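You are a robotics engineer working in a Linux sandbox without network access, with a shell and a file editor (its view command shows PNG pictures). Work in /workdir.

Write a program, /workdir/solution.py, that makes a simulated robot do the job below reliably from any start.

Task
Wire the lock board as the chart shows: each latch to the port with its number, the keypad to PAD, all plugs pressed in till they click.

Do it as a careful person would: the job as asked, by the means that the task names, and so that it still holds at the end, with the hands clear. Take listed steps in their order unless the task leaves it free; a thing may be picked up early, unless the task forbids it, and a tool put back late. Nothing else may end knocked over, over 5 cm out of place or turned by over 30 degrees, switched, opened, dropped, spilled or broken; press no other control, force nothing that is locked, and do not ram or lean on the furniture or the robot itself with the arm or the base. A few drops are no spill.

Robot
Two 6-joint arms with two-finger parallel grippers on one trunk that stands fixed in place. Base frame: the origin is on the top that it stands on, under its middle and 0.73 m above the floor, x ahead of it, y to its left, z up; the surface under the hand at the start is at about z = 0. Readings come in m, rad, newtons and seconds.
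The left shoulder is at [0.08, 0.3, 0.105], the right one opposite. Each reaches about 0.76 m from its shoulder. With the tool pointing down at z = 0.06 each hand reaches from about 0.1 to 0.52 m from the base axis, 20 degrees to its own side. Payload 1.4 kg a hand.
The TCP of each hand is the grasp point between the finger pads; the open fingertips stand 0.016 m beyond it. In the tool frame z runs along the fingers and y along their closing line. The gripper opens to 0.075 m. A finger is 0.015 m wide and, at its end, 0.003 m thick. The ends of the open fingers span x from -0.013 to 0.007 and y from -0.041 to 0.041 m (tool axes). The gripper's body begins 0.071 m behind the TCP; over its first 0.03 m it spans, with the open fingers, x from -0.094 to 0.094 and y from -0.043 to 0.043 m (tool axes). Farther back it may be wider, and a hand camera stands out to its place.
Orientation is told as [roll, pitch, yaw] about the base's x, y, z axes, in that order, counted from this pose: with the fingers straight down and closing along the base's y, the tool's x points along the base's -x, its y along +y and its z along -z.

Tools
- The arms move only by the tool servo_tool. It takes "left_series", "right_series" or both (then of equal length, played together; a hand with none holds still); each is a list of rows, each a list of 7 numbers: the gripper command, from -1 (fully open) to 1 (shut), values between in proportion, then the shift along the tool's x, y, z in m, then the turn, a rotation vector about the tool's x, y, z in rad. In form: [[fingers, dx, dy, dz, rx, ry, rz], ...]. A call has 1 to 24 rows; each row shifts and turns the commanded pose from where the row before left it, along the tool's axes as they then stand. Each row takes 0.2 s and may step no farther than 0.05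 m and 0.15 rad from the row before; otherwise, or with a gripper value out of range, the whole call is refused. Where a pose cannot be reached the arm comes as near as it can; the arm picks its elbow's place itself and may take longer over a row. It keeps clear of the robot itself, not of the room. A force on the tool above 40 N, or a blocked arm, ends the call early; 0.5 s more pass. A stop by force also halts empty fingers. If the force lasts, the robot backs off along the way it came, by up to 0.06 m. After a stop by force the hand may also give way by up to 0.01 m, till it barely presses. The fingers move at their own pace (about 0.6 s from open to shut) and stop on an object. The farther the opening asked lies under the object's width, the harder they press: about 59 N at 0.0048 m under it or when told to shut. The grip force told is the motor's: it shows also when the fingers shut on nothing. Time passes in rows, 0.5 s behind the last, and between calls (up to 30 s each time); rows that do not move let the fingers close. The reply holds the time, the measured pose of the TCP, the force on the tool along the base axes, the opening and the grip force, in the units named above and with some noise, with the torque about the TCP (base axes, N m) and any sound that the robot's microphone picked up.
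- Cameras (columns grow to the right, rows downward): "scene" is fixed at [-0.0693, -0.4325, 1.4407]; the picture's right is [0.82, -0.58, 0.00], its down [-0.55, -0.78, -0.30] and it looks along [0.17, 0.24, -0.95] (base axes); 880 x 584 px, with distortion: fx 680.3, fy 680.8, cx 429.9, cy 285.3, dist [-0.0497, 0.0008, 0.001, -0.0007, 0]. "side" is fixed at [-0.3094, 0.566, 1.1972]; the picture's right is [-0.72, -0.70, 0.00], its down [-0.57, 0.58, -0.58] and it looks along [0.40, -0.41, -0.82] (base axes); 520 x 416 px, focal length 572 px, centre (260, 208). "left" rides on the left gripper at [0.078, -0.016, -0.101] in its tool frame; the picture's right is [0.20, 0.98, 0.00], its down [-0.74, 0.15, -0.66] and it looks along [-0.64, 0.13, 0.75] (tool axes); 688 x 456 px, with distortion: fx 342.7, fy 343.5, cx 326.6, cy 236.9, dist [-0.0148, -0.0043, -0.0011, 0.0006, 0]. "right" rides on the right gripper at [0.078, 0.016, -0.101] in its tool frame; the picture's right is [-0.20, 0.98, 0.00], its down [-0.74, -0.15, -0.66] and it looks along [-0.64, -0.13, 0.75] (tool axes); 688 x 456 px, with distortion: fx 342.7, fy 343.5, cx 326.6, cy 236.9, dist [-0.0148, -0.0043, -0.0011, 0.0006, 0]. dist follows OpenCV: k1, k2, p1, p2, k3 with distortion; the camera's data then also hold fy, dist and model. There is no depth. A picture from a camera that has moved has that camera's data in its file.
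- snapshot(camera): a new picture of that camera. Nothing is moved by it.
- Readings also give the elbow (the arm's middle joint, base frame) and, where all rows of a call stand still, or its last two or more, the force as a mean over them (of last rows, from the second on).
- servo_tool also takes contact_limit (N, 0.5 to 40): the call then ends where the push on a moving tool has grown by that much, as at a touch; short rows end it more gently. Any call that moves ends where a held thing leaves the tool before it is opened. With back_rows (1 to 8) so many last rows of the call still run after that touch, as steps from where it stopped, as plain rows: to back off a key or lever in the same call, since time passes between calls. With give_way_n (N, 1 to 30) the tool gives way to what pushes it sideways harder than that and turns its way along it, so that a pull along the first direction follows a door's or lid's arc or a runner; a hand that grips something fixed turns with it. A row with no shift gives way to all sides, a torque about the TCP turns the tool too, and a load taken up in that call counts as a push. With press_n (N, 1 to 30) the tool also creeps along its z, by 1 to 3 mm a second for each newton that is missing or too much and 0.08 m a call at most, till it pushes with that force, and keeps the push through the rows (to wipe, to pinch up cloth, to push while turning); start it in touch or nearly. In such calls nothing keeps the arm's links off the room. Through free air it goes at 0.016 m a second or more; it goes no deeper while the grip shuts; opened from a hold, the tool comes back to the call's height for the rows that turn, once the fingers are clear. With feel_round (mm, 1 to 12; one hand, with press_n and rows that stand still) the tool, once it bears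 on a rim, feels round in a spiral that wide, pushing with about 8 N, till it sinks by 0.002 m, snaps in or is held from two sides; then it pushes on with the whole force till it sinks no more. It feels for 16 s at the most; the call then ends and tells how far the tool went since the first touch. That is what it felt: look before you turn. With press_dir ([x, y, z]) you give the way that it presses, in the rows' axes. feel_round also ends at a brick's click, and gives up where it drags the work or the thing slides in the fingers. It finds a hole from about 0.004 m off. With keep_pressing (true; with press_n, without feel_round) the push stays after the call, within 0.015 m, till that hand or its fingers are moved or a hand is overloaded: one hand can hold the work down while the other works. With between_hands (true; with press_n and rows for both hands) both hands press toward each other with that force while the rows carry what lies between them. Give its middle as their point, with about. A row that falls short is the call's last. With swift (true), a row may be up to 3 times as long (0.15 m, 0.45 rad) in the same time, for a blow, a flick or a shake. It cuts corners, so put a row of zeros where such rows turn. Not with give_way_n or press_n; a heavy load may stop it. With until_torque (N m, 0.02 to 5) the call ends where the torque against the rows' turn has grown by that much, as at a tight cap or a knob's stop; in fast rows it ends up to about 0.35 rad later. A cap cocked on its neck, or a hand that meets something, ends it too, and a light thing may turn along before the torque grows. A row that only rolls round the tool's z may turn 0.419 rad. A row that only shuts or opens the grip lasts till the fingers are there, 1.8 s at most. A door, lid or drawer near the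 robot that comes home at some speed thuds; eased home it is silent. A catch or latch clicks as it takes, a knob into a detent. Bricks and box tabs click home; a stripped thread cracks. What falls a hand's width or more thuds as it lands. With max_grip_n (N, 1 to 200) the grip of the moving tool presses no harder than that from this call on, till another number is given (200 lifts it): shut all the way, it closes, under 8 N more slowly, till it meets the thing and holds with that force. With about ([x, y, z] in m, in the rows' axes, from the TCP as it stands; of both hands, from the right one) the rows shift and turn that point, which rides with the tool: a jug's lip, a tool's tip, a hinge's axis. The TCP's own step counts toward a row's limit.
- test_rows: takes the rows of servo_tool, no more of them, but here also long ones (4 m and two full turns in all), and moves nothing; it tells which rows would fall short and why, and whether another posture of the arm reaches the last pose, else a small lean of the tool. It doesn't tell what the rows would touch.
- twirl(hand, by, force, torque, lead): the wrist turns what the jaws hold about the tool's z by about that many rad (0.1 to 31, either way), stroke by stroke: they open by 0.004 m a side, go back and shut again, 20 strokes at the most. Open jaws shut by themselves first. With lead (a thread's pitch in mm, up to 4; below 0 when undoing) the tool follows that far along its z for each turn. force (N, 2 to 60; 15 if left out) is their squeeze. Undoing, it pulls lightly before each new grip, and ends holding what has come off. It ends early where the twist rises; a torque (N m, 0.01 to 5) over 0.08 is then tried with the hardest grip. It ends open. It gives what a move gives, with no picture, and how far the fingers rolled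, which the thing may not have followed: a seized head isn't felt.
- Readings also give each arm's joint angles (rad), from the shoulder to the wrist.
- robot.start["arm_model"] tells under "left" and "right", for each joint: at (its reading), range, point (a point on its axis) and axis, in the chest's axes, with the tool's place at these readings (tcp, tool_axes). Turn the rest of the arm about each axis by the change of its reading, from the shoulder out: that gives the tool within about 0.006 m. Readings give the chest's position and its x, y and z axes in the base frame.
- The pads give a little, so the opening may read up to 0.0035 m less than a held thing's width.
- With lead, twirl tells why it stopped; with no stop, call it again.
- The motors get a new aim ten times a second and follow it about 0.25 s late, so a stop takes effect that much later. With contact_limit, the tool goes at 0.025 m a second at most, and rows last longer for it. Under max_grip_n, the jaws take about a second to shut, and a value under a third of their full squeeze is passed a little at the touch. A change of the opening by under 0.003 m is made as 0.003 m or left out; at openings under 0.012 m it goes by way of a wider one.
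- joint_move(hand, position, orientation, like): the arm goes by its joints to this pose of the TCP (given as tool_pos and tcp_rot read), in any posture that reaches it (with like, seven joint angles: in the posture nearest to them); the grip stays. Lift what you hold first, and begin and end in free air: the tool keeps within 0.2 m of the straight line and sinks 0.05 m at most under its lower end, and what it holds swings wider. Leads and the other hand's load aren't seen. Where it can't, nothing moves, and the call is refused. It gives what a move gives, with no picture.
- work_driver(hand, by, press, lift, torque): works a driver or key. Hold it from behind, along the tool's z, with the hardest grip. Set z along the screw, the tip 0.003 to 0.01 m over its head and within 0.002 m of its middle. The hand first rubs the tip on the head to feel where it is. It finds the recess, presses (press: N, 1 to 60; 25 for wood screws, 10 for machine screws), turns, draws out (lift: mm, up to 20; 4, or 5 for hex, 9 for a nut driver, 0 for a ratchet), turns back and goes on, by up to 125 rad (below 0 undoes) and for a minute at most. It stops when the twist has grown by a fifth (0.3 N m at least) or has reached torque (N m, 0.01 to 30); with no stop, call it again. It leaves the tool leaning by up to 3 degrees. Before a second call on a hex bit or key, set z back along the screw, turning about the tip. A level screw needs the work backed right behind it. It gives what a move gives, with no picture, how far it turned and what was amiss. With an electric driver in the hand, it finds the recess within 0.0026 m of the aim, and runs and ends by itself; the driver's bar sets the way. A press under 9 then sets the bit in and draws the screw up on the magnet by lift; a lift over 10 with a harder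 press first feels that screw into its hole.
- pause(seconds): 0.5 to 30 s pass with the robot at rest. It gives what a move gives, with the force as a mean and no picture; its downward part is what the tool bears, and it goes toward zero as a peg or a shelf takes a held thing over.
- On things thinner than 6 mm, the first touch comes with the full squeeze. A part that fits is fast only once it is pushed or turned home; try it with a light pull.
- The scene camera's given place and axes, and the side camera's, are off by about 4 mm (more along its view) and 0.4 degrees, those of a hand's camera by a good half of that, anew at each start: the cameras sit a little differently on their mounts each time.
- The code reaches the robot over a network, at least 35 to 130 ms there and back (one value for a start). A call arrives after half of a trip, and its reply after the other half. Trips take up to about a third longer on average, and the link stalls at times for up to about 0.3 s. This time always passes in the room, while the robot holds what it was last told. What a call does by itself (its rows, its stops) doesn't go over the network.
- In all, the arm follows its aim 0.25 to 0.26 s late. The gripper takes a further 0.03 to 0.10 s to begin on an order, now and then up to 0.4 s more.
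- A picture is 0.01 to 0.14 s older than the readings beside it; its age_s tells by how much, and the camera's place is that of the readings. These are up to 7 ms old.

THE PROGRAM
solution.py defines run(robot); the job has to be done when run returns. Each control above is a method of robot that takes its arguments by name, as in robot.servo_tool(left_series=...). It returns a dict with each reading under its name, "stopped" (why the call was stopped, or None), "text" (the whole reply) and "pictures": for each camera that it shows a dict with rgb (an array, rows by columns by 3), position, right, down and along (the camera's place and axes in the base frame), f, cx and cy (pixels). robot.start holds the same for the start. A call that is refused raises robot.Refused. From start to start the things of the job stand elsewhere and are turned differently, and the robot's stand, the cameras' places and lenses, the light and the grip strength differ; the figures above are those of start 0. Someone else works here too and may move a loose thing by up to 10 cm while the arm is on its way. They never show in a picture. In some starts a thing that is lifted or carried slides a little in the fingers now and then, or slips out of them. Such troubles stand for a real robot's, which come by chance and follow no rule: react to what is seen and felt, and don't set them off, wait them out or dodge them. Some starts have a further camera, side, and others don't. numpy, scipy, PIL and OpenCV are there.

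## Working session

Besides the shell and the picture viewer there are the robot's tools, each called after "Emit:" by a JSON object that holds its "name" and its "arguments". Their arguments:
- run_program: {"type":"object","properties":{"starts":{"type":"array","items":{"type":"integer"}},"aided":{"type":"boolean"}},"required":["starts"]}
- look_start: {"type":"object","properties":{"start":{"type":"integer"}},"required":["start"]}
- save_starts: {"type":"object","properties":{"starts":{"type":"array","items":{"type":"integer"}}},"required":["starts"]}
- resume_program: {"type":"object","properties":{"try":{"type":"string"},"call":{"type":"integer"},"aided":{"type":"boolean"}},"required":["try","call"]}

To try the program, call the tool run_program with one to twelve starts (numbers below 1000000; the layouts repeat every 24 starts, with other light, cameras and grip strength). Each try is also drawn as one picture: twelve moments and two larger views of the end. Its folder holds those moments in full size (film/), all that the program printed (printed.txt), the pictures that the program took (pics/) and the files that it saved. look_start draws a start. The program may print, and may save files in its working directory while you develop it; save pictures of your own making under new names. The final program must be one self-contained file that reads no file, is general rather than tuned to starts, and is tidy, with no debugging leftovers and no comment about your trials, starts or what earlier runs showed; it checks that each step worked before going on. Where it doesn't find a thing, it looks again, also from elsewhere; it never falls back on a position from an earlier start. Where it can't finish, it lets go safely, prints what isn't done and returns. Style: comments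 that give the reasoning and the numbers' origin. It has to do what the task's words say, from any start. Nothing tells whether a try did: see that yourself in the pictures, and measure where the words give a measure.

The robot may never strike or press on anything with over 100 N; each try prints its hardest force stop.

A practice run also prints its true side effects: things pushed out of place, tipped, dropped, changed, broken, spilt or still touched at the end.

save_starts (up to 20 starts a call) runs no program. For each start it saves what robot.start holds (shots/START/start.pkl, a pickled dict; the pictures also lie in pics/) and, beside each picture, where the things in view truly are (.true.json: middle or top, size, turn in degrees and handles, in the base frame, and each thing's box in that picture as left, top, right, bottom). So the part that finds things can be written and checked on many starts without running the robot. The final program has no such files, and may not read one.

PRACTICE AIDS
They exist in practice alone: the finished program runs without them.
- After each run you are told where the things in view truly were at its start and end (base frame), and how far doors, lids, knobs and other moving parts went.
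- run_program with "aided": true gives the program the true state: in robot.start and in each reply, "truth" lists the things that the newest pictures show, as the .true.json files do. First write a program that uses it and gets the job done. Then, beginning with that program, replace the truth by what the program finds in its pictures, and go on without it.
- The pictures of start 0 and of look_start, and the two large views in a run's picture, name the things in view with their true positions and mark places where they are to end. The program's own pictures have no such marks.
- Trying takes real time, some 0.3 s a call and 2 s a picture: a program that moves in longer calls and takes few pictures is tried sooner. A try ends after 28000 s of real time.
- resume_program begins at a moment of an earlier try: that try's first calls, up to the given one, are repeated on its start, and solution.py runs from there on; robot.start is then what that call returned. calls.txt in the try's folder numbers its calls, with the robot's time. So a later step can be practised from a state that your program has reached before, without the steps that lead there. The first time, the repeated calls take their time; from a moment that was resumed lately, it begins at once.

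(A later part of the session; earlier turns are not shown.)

View /workdir/dev/t_a.png

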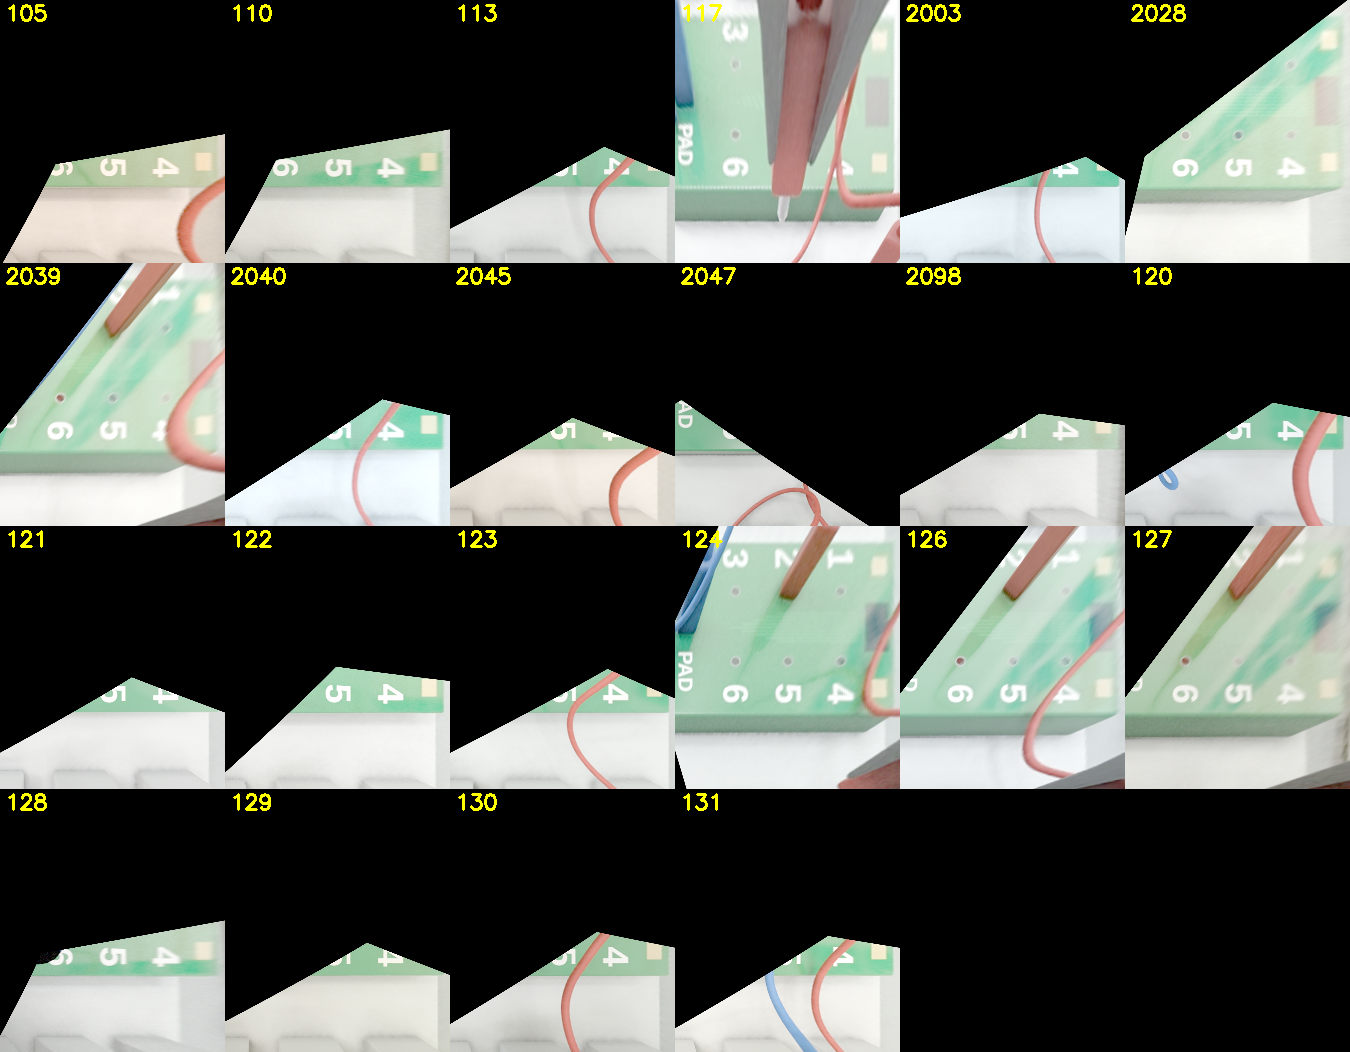

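View /workdir/dev/t_b.png

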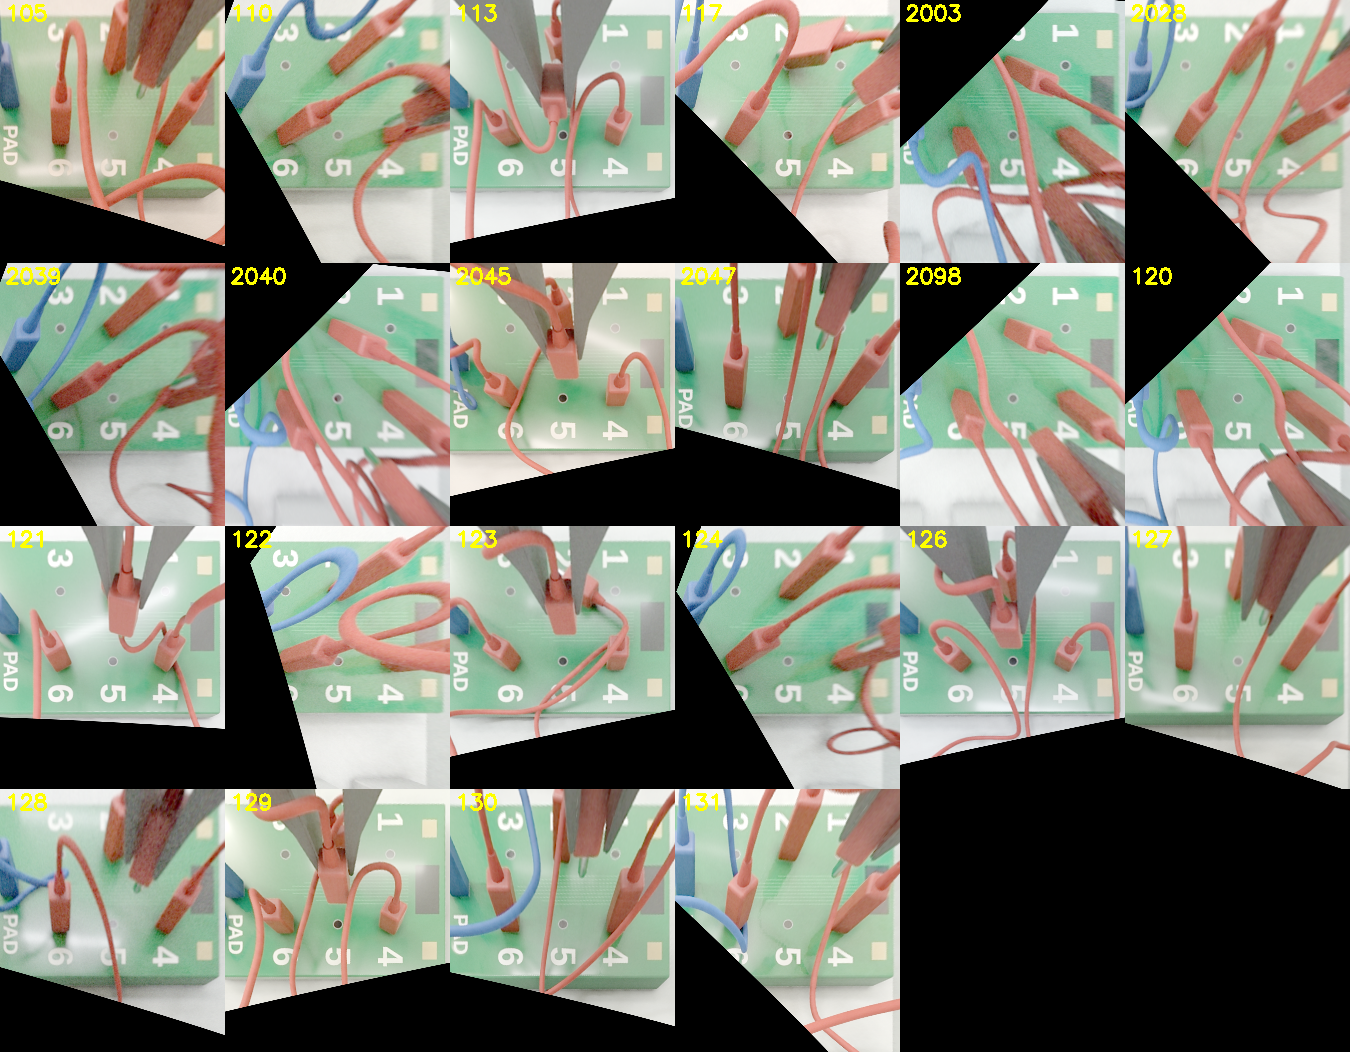

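```bash
cd /workdir; wc -l src/*.py; cat src/70_job.py
```

```text
   153 src/10_base.py
   291 src/20_plate.py
   299 src/30_plug.py
    70 src/33_cord.py
    60 src/35_fingers.py
   256 src/40_arm.py
   245 src/50_room.py
   198 src/60_plan.py
   700 src/70_job.py
    10 src/90_run.py
  2282 total
# ---------------------------------------------------------------------------
# The job
# ---------------------------------------------------------------------------

HIGH, LOW = 0.16, 0.10          # the TCP's height on its way: over the cords, or with a lead that is tied
ACROSS = 0.135                  # and with a plug to the board: the wired cords arch up to 0.085 m
SURE = 0.6                      # the share of a plug's outline that has to agree; a cord reaches 0.57
HARD = 16                       # the cost from which a way to a socket is better avoided; 9 is usual
TRIES, PRESSES = 20, 3          # for each socket: to get a plug in, and to press a raised one down
RAISED = 0.0012                 # the least rise that a look tells from none; it is good to 0.4 mm
LIGHT_GRIP = 1.5                # N: holds a plug, yet lets 2 to 4 N at its nose turn it


def among(place, places):
    return any(norm(place - other) < 0.015 for other in places)


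def around(*places):
    return np.vstack([place + ring(0.035, 0)[::2] for place in places])


class Job:
    def __init__(self, robot):
        self.robot = robot
        self.arms = {hand: Arm(robot, hand) for hand in SIDE}
        self.room = None
        self.active = None          # the arm that is away from its rest
        self.spots = []             # where the scene camera sees red or blue that no hand has looked at
        self.spares = []            # the other loose plugs, as they lay when the last plug was taken
        self.tried = []             # the places of the plugs gone for since the last click
        self.way_out = None         # the pose at which to put the plug in the hand down, should a step fail
        self.sighted = set()        # the hands that have found themselves by the plate
        self.tries = dict.fromkeys(SOCKETS, 0)
        self.laid_out = set()       # the sockets for which a free end has been laid out
        self.raised = {}            # by socket, how far plugs were last seen to stand over their homes
        self.presses = dict.fromkeys(SOCKETS, 0)

    # -- getting about

    def prepare(self):
        """Find the plate, the chart and the leads. The arms hide one part at the start and another at rest."""
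        pictures = self.robot.start["pictures"]
        views = [View(pictures["scene"])]
        match = search_plate(views[0])
        if match[0] < PLATE_MATCH and "side" in pictures:
            match = max(match, search_plate(View(pictures["side"])), key=first)
        self.room = Room(match[1], self.arms)
        for arm in sorted(self.arms.values(), key=lambda arm: -self.room.route(arm, self.room.rest(arm), HIGH)[1]):
            self.park(arm)
        views.append(self.overview())
        match = max(match, search_plate(views[1]), key=first)
        for y, arm in itertools.product((0.2, 0.0), self.arms.values()):
            if match[0] < PLATE_MATCH:
                _, pose, _ = self.room.viewpoint(arm, around(np.array([0.35, y * SIDE[arm.hand], 0.0])))
                self.travel(arm, pose, HIGH)
                match = max(match, search_plate(arm.picture()), key=first)
                self.park(arm)
        if match[0] < PLATE_MATCH:
            raise Setback("the lock board is not in sight")
        self.room.plate = match[1]
        self.room.chart = find_chart(views, self.room.plate)
        self.spots = [spot for view in views for spot in self.spots_in(view)]

    def overview(self):
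        return View(self.robot.snapshot(camera="scene")["pictures"]["scene"])

    def spots_in(self, view):
        """Kind and place of whatever is red or blue and as thick as a plug, 4 to 14 pixels from afar."""
        spots = []
        for kind in SHAPE:
            depth = cv2.distanceTransform((view.colour(kind) > 0).astype(np.uint8), cv2.DIST_L2, 5)
            rows, cols = np.nonzero((depth >= cv2.dilate(depth, np.ones((5, 5)))) & (depth > 1.9) & (depth < 7))
            if len(rows):
                rays = view.rays(np.c_[cols, rows])
                places = view.t + rays * (0.007 - view.t[2]) / rays[:, 2:]
                spots += [(kind, place) for place in places if self.room.on_bench(place)]
        return spots

    def travel(self, arm, pose, height):
        goal = arm.joints_for(*pose)
        arm.check_reach([goal])
        self.go(arm, goal, height)
        # 35 mm short means a pull of 10 N, as by a cord that has caught on something.
        if norm(arm.pose[0] - pose[0]) > 0.035:
            raise Setback(f"something holds the {arm.hand} hand back")

    def go(self, arm, goal, height):
        joints, gap = self.room.route(arm, goal, height)
        if gap < 0:
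            # No lean clears that line, so go by way of the rest, where the arm is drawn in.
            between = self.room.rest(arm)
            between[0] = arm.q[0]
            arm.through(self.room.route(arm, between, height)[0])
            joints, _ = self.room.route(arm, goal, height)
        arm.through(joints)

    def park(self, arm):
        arm.open_to(FULL_OPENING)
        self.go(arm, self.room.rest(arm), HIGH)

    def use(self, arm):
        """Only one arm is out at a time. Before its first work it finds itself by the plate."""
        if self.active not in (None, arm):
            self.park(self.active)
        self.active = arm
        earlier = []
        while arm.hand not in self.sighted:
            _, pose, ray = self.room.viewpoint(arm, around(self.room.plate.point(-20, 50 * SIDE[arm.hand])), earlier)
            if pose is None or len(earlier) > 4:
                raise Setback(f"the {arm.hand} hand does not see the plate")
            earlier.append(ray)
            self.travel(arm, pose, HIGH)
            if arm.sight_plate(arm.picture(), self.room.plate):
                self.sighted.add(arm.hand)

    def look(self, arm):
        view = arm.picture()
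        arm.sight_plate(view, self.room.plate)
        return view

    # -- finding plugs

    def look_at(self, points, earlier, steep=1.0):
        """A picture of those points by the hand that gets there best, from a new side."""
        options = [(*self.room.viewpoint(arm, points, earlier, steep), arm) for arm in self.arms.values()]
        _, pose, ray, arm = min(options, key=lambda option: option[0] + 1.5 * (option[3] is not self.active))
        if pose is None:
            return None
        planned_blind = arm.hand not in self.sighted
        self.use(arm)
        if planned_blind:
            return self.look_at(points, earlier, steep)
        earlier.append(ray)
        arm.open_to(FULL_OPENING)
        self.travel(arm, pose, HIGH)
        return self.look(arm)

    def loose_in(self, view, kind, centre, radius, height=0.012):
        """The plugs near `centre` that are in no socket."""
        def wanted(place):
            return norm(place - centre) < radius and all(
                off_ray(view.t, place, other.place) > 0.009 for other in self.room.seated.values() if other.kind == kind)

        return [plug for plug in plugs_in(view, kind, wanted, self.room.ground_at, height)
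                if plug.quality > SURE and -0.015 < plug.place[2] < 0.1 and self.room.on_bench(plug.place)
                and not self.room.seems_seated(plug)]

    def remember(self, view, kind, centre, radius):
        """Bring the list of loose plugs up to date for the part of the bench that the view shows well."""
        def shown(place):
            return (norm(place - centre) < radius and norm(place - view.t) < 0.42
                    and view.shows(place + 0.02 * CORNERS * [1, 1, 0]).all())

        def better(new):
            """A partly hidden plug may seem to stand on end; then an earlier, clearer fit counts."""
            same = [old for old in self.room.loose if old.kind == kind and off_ray(view.t, new.place, old.place) < 0.01]
            return new if new.flat else copy.copy(max([new, *same], key=lambda plug: plug.quality))

        found = [better(new) for new in self.loose_in(view, kind, centre, radius)]
        self.room.loose = [old for old in self.room.loose if old.kind != kind or not shown(old.place)
                           and all(norm(old.place - new.place) > 0.025 for new in found)] + found
        self.spots = [(colour, place) for colour, place in self.spots if colour != kind or not shown(place)]

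    def best_of(self, plugs, socket):
        """Cost, Planner and Grasp: the cheapest way to get one of the plugs into the socket."""
        plate, best = self.room.plate, (np.inf, None, None)
        hole = plate.point(*SOCKETS[socket])
        for plug in sorted(plugs, key=lambda plug: norm(plug.place - hole)):
            # A plug that is left behind near the chart tends to be dragged against it.
            mate = mate_of(plug, plugs)
            left = max(plate.local(mate.place)[0] - 75, 0) if mate else 0
            # One that shows badly lies under a cord, or is itself no more than a knot of cords.
            doubt = 15 * max(0.8 - plug.quality, 0) + 4 * sum(norm(plug.place - place) < 0.025 for place in self.tried)
            for arm in self.arms.values():
                planner = Planner(self.room, arm, plug.kind, socket, plug.place)
                extra = (12 * norm(plug.place - hole) + 0.06 * left + doubt + planner.snag(plug.place)
                         + 0.5 * (arm is not self.active))
                cost, grasp = planner.grasp(plug, best[0] - extra)
                best = min(best, (cost + extra, planner, grasp), key=first)
        return best

    def find_spare(self, kind, socket):
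        """Planner and Grasp for the best plug of an unused lead."""
        plate, hole = self.room.plate, self.room.plate.point(*SOCKETS[socket])
        side = np.sign(SOCKETS[socket][1])
        beside = [plate.point(x, s * y, -11) for s in (side, -side) for y in (290, 460) for x in (-200, 0)]
        earlier = []
        for search in range(2 + len(beside)):
            if search == 1:
                self.rest()
                self.spots = self.spots_in(self.overview())
            while True:
                spots = [place for colour, place in self.spots
                         if colour == kind and (search > 0 or plate.local(place)[1] * side > 0)]
                if not spots:
                    break
                near = min(spots, key=lambda place: norm(place - hole))
                group = [place for place in spots if norm(place - near) < 0.2]
                target = (np.min(group, 0) + np.max(group, 0)) / 2
                view = self.look_at(np.array(group), [])
                self.spots = [spot for spot in self.spots if spot[1] is not near]
                if view:
                    self.remember(view, kind, target, 0.3)
            view = self.look_at(around(beside[search - 2]), earlier) if search > 1 else None
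            if view:
                self.remember(view, kind, beside[search - 2], 0.3)
            best = self.best_of([plug for plug in self.room.loose if plug.kind == kind], socket)
            # The longer the search, the poorer a way will do.
            if best[0] < HARD + 4 * (search + 1):
                return best[1:]
        raise Setback(f"no {kind} lead is in reach for {socket}")

    def follow_cord(self, anchor):
        """The free plug on the cord of a seated one; None unless that is sure, as all red leads look alike."""
        def near(place):
            return norm(place - anchor.place) < 0.34

        room, kind, stale = self.room, anchor.kind, list(self.room.loose)
        spares = [plug for plug in self.spares if plug.kind == kind and near(plug.place)]
        paired = [plug.place for plug in spares if mate_of(plug, self.spares)]
        begun = sum((a in room.seated) != (b in room.seated) for colour, a, b in WIRING if colour == kind)
        # The free end lies toward where it was let down or came from, and mostly within 0.19 m.
        back = (anchor.source - anchor.place) * [1, 1, 0]
        likely = anchor.place * [1, 1, 0] + back * 0.19 / max(norm(back), 0.19)
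        points = around(anchor.place, anchor.place + 0.04 * UP + 0.06 * anchor.trail, likely)
        views, earlier, verdicts = [], [], []
        for looks in range(6):
            view = self.look_at(points, earlier)
            if view:
                views = views[-2:] + [view]
                self.remember(view, kind, anchor.place, 0.36)
            if len(views) < 2:
                continue
            # Unused leads lie where they lay, or were moved whole. Rivals are the plugs that may pass
            # for the end all the same: unused ones that are gone from their places, and other free ends.
            plugs = [plug for plug in room.loose if plug.kind == kind and near(plug.place)]
            ends = [plug for plug in plugs
                    if not among(plug.place, [old.place for old in spares]) and not mate_of(plug, plugs)]
            rivals = begun - 1 + sum(not among(place, [plug.place for plug in plugs]) for place in paired)
            unseen = [plug.place for plug in plugs if plug in stale]
            unseen += [place for colour, place in self.spots if colour == kind and near(place)]
            # The right end mostly misfits by 0.3 to 1. Where cords cross, so may a wrong one; and
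            # where much of the cord is hidden, the trace fails.
            cord, misfits = trace_cord(views, room.plate, anchor, ends)
            fitting = [end for end, misfit in zip(ends, misfits) if misfit < 1.2]
            if len(ends) == 1 and not rivals and ends[0] not in stale:
                if fitting or not unseen or norm(ends[0].place - likely) < 0.09:
                    return ends[0]
            if len(fitting) == 1:
                # With others about, looks from several sides have to agree.
                verdicts.append(fitting[0].place)
                if sum(among(place, verdicts[-1:]) for place in verdicts) >= (3 if len(ends) <= rivals else 2):
                    return fitting[0]
            if fitting or ends and looks % 2:
                points = around(anchor.place, *[end.place for end in ends], *([] if fitting else unseen))
            else:
                points = around(anchor.place, *cord[13::12] * [1, 1, 0])
        return None

    def track(self, view, plug):
        """The same plug in a new picture."""
        if plug in self.room.seated.values():
            return plug
        others = [other.place for other in self.room.loose if other is not plug]
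        seen = [either_side(view, refine_plug(view, plug.kind, plug.pose, plug.flat, plug.ground))]
        if seen[0].quality < 0.78:
            seen += [new for new in self.loose_in(view, plug.kind, plug.place, 0.06, plug.place[2] - plug.ground)
                     if all(norm(new.place - other) > min(0.015, norm(new.place - plug.place)) for other in others)]
< truncated lines 281-431 >
...ing, hole, aside):
        """Stand the plug beside the socket, then on it, each time corrected by the last miss.

        Gives the plug as held once its tip has sunk into the socket's mouth, else None.
        """
        pose = upright_pose(held, facing, hole + aside)
        landing, above = arm.joints_for(*pose), arm.joints_for(*shifted(pose, 0.014 * UP))
        arm.check_reach([landing, above])
        descent = landing - above
        arm.land(landing, descent, held.tip)
        if "snap" in arm.heard:
            return held
        # The joints' play accounts for a miss of 7 mm at most; beyond that a cord holds the hand back.
        if norm((arm.at(held.tip) - hole - aside)[:2]) > 0.012:
            return None
        held, aim = self.gauged(arm, held), hole
        # What is left in doubt is mostly the distance from the camera, so the search runs that way.
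        search = iter([(-2.5, 0), (2.5, 0), (0, 2.2), (0, -2.2), (-4.5, 0), (4.5, 0)] * 2)
        for attempt in range(9):
            goal = arm.joints_for(*upright_pose(held, facing, np.r_[aim[:2], arm.at(held.tip)[2]]))
            arm.check_reach([goal])
            landing = landing + goal - arm.q
            arm.land(landing, descent, held.tip)
            self.look(arm)
            tip = arm.at(held.tip)
            if "snap" in arm.heard or tip[2] < TOP - 0.0009 and norm((tip - hole)[:2]) < 0.006:
                return held
            if norm((tip - aim)[:2]) < 0.0013:
                aim = hole + rot_z(facing)[:, :2] @ next(search) / 1000
        return None

    def push(self, arm, held, facing, hole):
        """Push the plug home in steps of force; tells whether it has clicked."""
        shape = SHAPE[held.kind]
        home = upright_pose(held, facing, hole - (shape.tip - shape.half[2]) * UP)
        # A plug snaps in at 15 to 22 N; from about 27 N on it slides in the fingers.
        for force in (18, 26):
            # The jolt of the click may set off the stop at 40 N, which does no harm.
            with contextlib.suppress(Setback):
                arm.bear([home], held.tip, -force * UP, 6)
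            if "snap" in arm.heard:
                break
        arm.relax()
        return "snap" in arm.heard

    def sweep(self, arm, held, facing, hole):
        """If a red cord lies across the socket, shove it off with the held plug's nose."""
        view = self.look(arm)
        disc = np.array([[x, y, 2] for x in range(-9, 10) for y in range(-9, 10) if np.hypot(x, y) <= 9]) / 1000
        cord = disc[view.sample(view.colour("red"), (hole + disc)[None])[0] > 0] * [1, 1, 0]
        # A 3 mm cord covers a fifth of that disc if it crosses its middle, and a tenth near its rim.
        if len(cord) > len(disc) / 10:
            along = np.linalg.svd(cord - cord.mean(0))[2][0]
            across = np.cross(UP, along) * np.copysign(1, np.cross(UP, along) @ cord.mean(0))
            # The nose keeps 8 mm beside the socket's middle, so as not to drop into it.
            start = upright_pose(held, facing, hole + 0.008 * along - 0.009 * across)
            arm.move(shifted(start, 0.012 * UP), start, step=0.008)
            arm.bear([start, shifted(start, 0.027 * across)], held.tip, 1.5 * across - 3 * UP, 4)
            arm.move(shifted(arm.pose, 0.02 * UP))

    def insert(self, arm, socket, held, facing):
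        hole = self.room.plate.point(*SOCKETS[socket])
        # The flat to touch lies clear of the socket: beside a round one, along a blue one, off the keys.
        aside = 0.009 * heading(facing + np.pi / 2) if held.kind == "red" else 0.014 * self.room.plate.R[:, 0]
        for attempt, side in enumerate((1, -1, 1)):
            self.travel(arm, upright_pose(held, facing, hole + side * aside + 0.03 * UP), ACROSS)
            held = self.see_held(arm, held)
            if not np.radians(-15) < held.angle < np.radians(50):
                raise Setback("the plug has turned in the fingers")
            if attempt or self.presses[socket]:
                self.sweep(arm, held, facing, hole)
            arm.heard = arm.heard.replace("snap", "")
            entered = self.enter(arm, held, facing, hole, side * aside)
            if entered and self.push(arm, entered, facing, hole):
                return
            # Straight up, and high enough for the cord to slip off a plug that it may have caught.
            arm.move(shifted(arm.pose, 0.02 * UP), step=0.005)
            arm.through([self.room.raised(arm, 0.115)])
        raise Setback(f"the plug does not click into {socket}")

    def release(self, arm):
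        arm.open_to(RELEASE_OPENING)
        for _ in range(3):
            arm.wait(2, max_grip_n=200)
            if arm.opening > 0.022:
                break
        self.way_out = None
        arm.move(shifted(arm.pose, 0.02 * UP), backed(shifted(arm.pose, 0.02 * UP), 0.025), step=0.015)
        # A cord may be looped round the fingers. It slips off as they rise, but not once they are wide open.
        arm.through([self.room.raised(arm, HIGH - 0.02)])

    def end_cost(self, kind, place, hole, socket):
        """The cost to expect of bringing a free end into `socket` that is let down at `place` from `hole`.

        The plug falls over to the left or right of the cord's line, by about 45 degrees and 25 mm.
        """
        way = np.arctan2(*(place - hole)[1::-1])
        falls = [lying(*(place + side * 0.025 * heading(way + np.pi / 2))[:2], way + side * np.pi / 4, place[2] + 0.007)
                 for side in (1, -1)]
        return np.mean([min(self.best_of([Plug(kind, pose)], socket)[0], 20) for pose in falls])

    def laying(self, planner, socket):
        """A good place to let the free end down for `socket`, and the joint angles that do so; or None."""
        (places, clear), hole, options = self.room.open_ground(), planner.hole, []
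        start, goal = hole + 0.013 * UP, self.room.plate.point(*SOCKETS[socket], 13)
        far = np.linalg.norm((places - hole)[:, :2], axis=1)
        # The plug comes down about 35 mm from the aim. A cord that gets caught on its way pulls plugs out.
        detours = np.mean([[self.room.detour(start, by, goal) for by in around(place)] for place in places], 1)
        worth = np.where((far > 0.11) & (far < 0.19), np.minimum(clear, 0.06) - detours / 2, -1)
        for _ in range(8):
            k = worth.argmax()
            # The lead hangs 0.27 m long: it passes over the other cords from 0.39 m and lies down from 0.25 m.
            joints = self.room.hanging(planner.arm, places[k], (0.39, 0.32, 0.25))
            if joints:
                cost = self.end_cost(planner.kind, places[k], hole, socket) - 150 * worth[k]
                options.append((cost, places[k], joints))
            worth[np.linalg.norm(places - places[k], axis=1) < 0.05] = -1
        return min(options, key=first)[1:] if options else None

    def lay_out(self, tied):
        """For a free end out of sight or reach: pull the lead out of `tied`, and begin it anew."""
        _, socket, other = next(lead for lead in WIRING if tied in lead)
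        _, planner, grasp = self.best_of([self.room.seated[tied]], socket)
        laying = planner and self.laying(planner, other)
        if not laying:
            raise Setback(f"the lead in {tied} can't be laid out")
        self.seat(planner, socket, self.pick(planner, grasp), LOW, laying)

    def connect(self, kind, socket, other):
        """Put a plug into the socket: the free end of the lead in the socket `other`, or else a new lead's."""
        if other in self.room.seated:
            end = self.follow_cord(self.room.seated[other]) if self.tries[socket] % 4 else None
            cost, planner, grasp = self.best_of([end] if end else [], socket)
            # A grasp that barely fits is worth the risk only once the lead has been laid out.
            if cost > (2 * HARD if socket in self.laid_out else HARD):
                self.laid_out.add(socket)
                self.room.loose = [plug for plug in self.room.loose if plug is not end]
                self.lay_out(other)
            else:
                self.seat(planner, socket, self.pick(planner, grasp), LOW)
        else:
            planner, grasp = self.find_spare(kind, socket)
            self.seat(planner, socket, self.pick(planner, grasp), HIGH, self.laying(planner, other))

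    def seat(self, planner, socket, held, height, laying=None):
        """Turn the held plug upright, lay the lead out if that is asked for, and push the plug home."""
        arm, kind = planner.arm, planner.kind
        planner.obstacles = self.room.obstacles(arm)
        for _ in range(3):
            _, turn = planner.way(held)
            if turn:
                held, height = self.turn(planner, turn, height), LOW
        if laying:
            planner.source, joints = laying
        _, facing = planner.insertion(held)
        if facing is None:
            raise Setback("the plug can't be pushed in as it is held")
        if laying:
            self.go(arm, joints[0], 0.39)
            arm.wait(8)                         # till the lead stops swinging
            arm.ramp(joints[1:], [4, 4])
        self.insert(arm, socket, held, facing)
        seated = Plug(kind, (tool_axes(facing), planner.hole + SHAPE[kind].half[2] * UP))
        seated.trail, seated.source = -heading(facing), planner.source
        self.room.seated[socket], self.room.failed, self.tried, self.way_out = seated, [], [], None
        self.release(arm)

    # -- the work as a whole

    def inspect(self):
        """Look at the seated plugs: strike off those that three looks do not find, and note the raised ones."""
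        for arm in self.arms.values():
            arm.heard = ""
        seated, sights = self.room.seated, {socket: [] for socket in self.room.seated}

        def unsure(socket):
            return sum(weight for _, weight in sights[socket]) < 6      # that is 0.4 mm

        self.raised = {}
        for socket in list(seated):
            earlier = []
            while unsure(socket) and len(earlier) < 3:
                near = [plug.place for other, plug in seated.items() if unsure(other)
                        and norm(plug.place - seated[socket].place) < (0.01 if earlier else 0.13)]
                # A rise shows best from the side, but from very low other plugs and cords get in the way.
                view = self.look_at(around(*near), earlier, 0.7)
                if view is None:
                    raise Setback(f"no hand can look at {socket}")
                for other, plug in seated.items():
                    sights[other] += filter(None, [rise_of(view, plug)])
            if not sights[socket]:
                print("The plug has come out of", socket)
                del seated[socket]
        for socket in seated:
            # The guess before any sight is that the plug is home, give or take 1.5 mm.
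            rises, weights = np.array([(0.0, 0.45), *sights[socket]]).T
            if rises @ weights > RAISED * weights.sum():
                self.raised[socket] = rises @ weights / weights.sum()

    def press_home(self, socket):
        """A pull of 9 N at its cord draws a plug up by as much as 4 mm without a sound; 12 N bring it back."""
        _, planner, grasp = self.best_of([self.room.seated[socket]], socket)
        if planner is None:
            raise Setback(f"no hand can take the plug in {socket}")
        if self.presses[socket] > 1 and self.raised[socket] > 0.0016:
            # A plug that a press has not brought down stands on a cord, which holds it up by 2 mm or more.
            self.seat(planner, socket, self.pick(planner, grasp), LOW)
            return
        grasp, pose = self.approach(planner, grasp)
        self.close_on(planner.arm, shifted(pose, self.raised[socket] * UP), True)
        planner.arm.bear([pose], grasp.held.tip, -18 * UP, 6)
        planner.arm.relax()
        self.release(planner.arm)

    def rest(self):
        if self.active:
            self.park(self.active)
        self.active = None

    def put_back(self):
        """Bring a plug that the hand still holds down to the bench."""
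        arm, pose, self.way_out = self.active, self.way_out, None
        if pose:
            self.spots += [(kind, pose[0]) for kind in SHAPE]
        if pose and arm.opening > 0.005:
            arm.wait(max_grip_n=200)
            arm.through([self.room.raised(arm, LOW)])
            self.travel(arm, backed(pose, 0.055), ACROSS)
            arm.move(backed(pose, 0.02))

    def attempt(self, step, *args):
        """Do a step and tell whether it worked. If not, free the hand, so that the work can go on."""
        try:
            step(*args)
        except Exception as why:
            print("Setback:", why)
            self.recover()
            return False
        return True

    def recover(self):
        if self.active:
            self.room.failed.append(self.active.pose)
            # What was seen of the plugs by the hand may have been wrong, so they are to be seen anew.
            doubted = [plug for plug in self.room.loose if norm(plug.place - self.active.at(GRIP)) < 0.07]
            self.room.loose = [plug for plug in self.room.loose if plug not in doubted]
            self.spots += [(plug.kind, plug.place) for plug in doubted]
            for step in (self.put_back, lambda: self.release(self.active)):
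                with contextlib.suppress(Setback, self.robot.Refused):
                    step()

    def next_step(self):
        """Kind of lead, socket, and the socket for its other end; a begun lead goes first."""
        seated = self.room.seated
        for kind, a, b in sorted(WIRING, key=lambda lead: not any(end in seated for end in lead[1:])):
            for socket, other in (a, b), (b, a):
                if socket not in seated:
                    return kind, socket, other
        return None

    def work(self):
        """Wire lead after lead until a last look finds all plugs home, or a socket has had its tries."""
        inspected = False
        while True:
            step = self.next_step()
            raised = [socket for socket in self.raised if self.presses[socket] < PRESSES]
            if any("pop" in arm.heard for arm in self.arms.values()) or not step and not inspected:
                if not any(self.attempt(self.inspect) for _ in range(3)):
                    print("The plugs could not be checked by sight")
                inspected = True
            elif step and self.tries[step[1]] < TRIES:
                self.tries[step[1]] += 1
                self.attempt(self.connect, *step)
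                inspected = False
            elif raised and not step:
                for socket in raised:
                    self.presses[socket] += 1
                    self.attempt(self.press_home, socket)
                inspected = False
            else:
                break
        self.attempt(self.rest)
```

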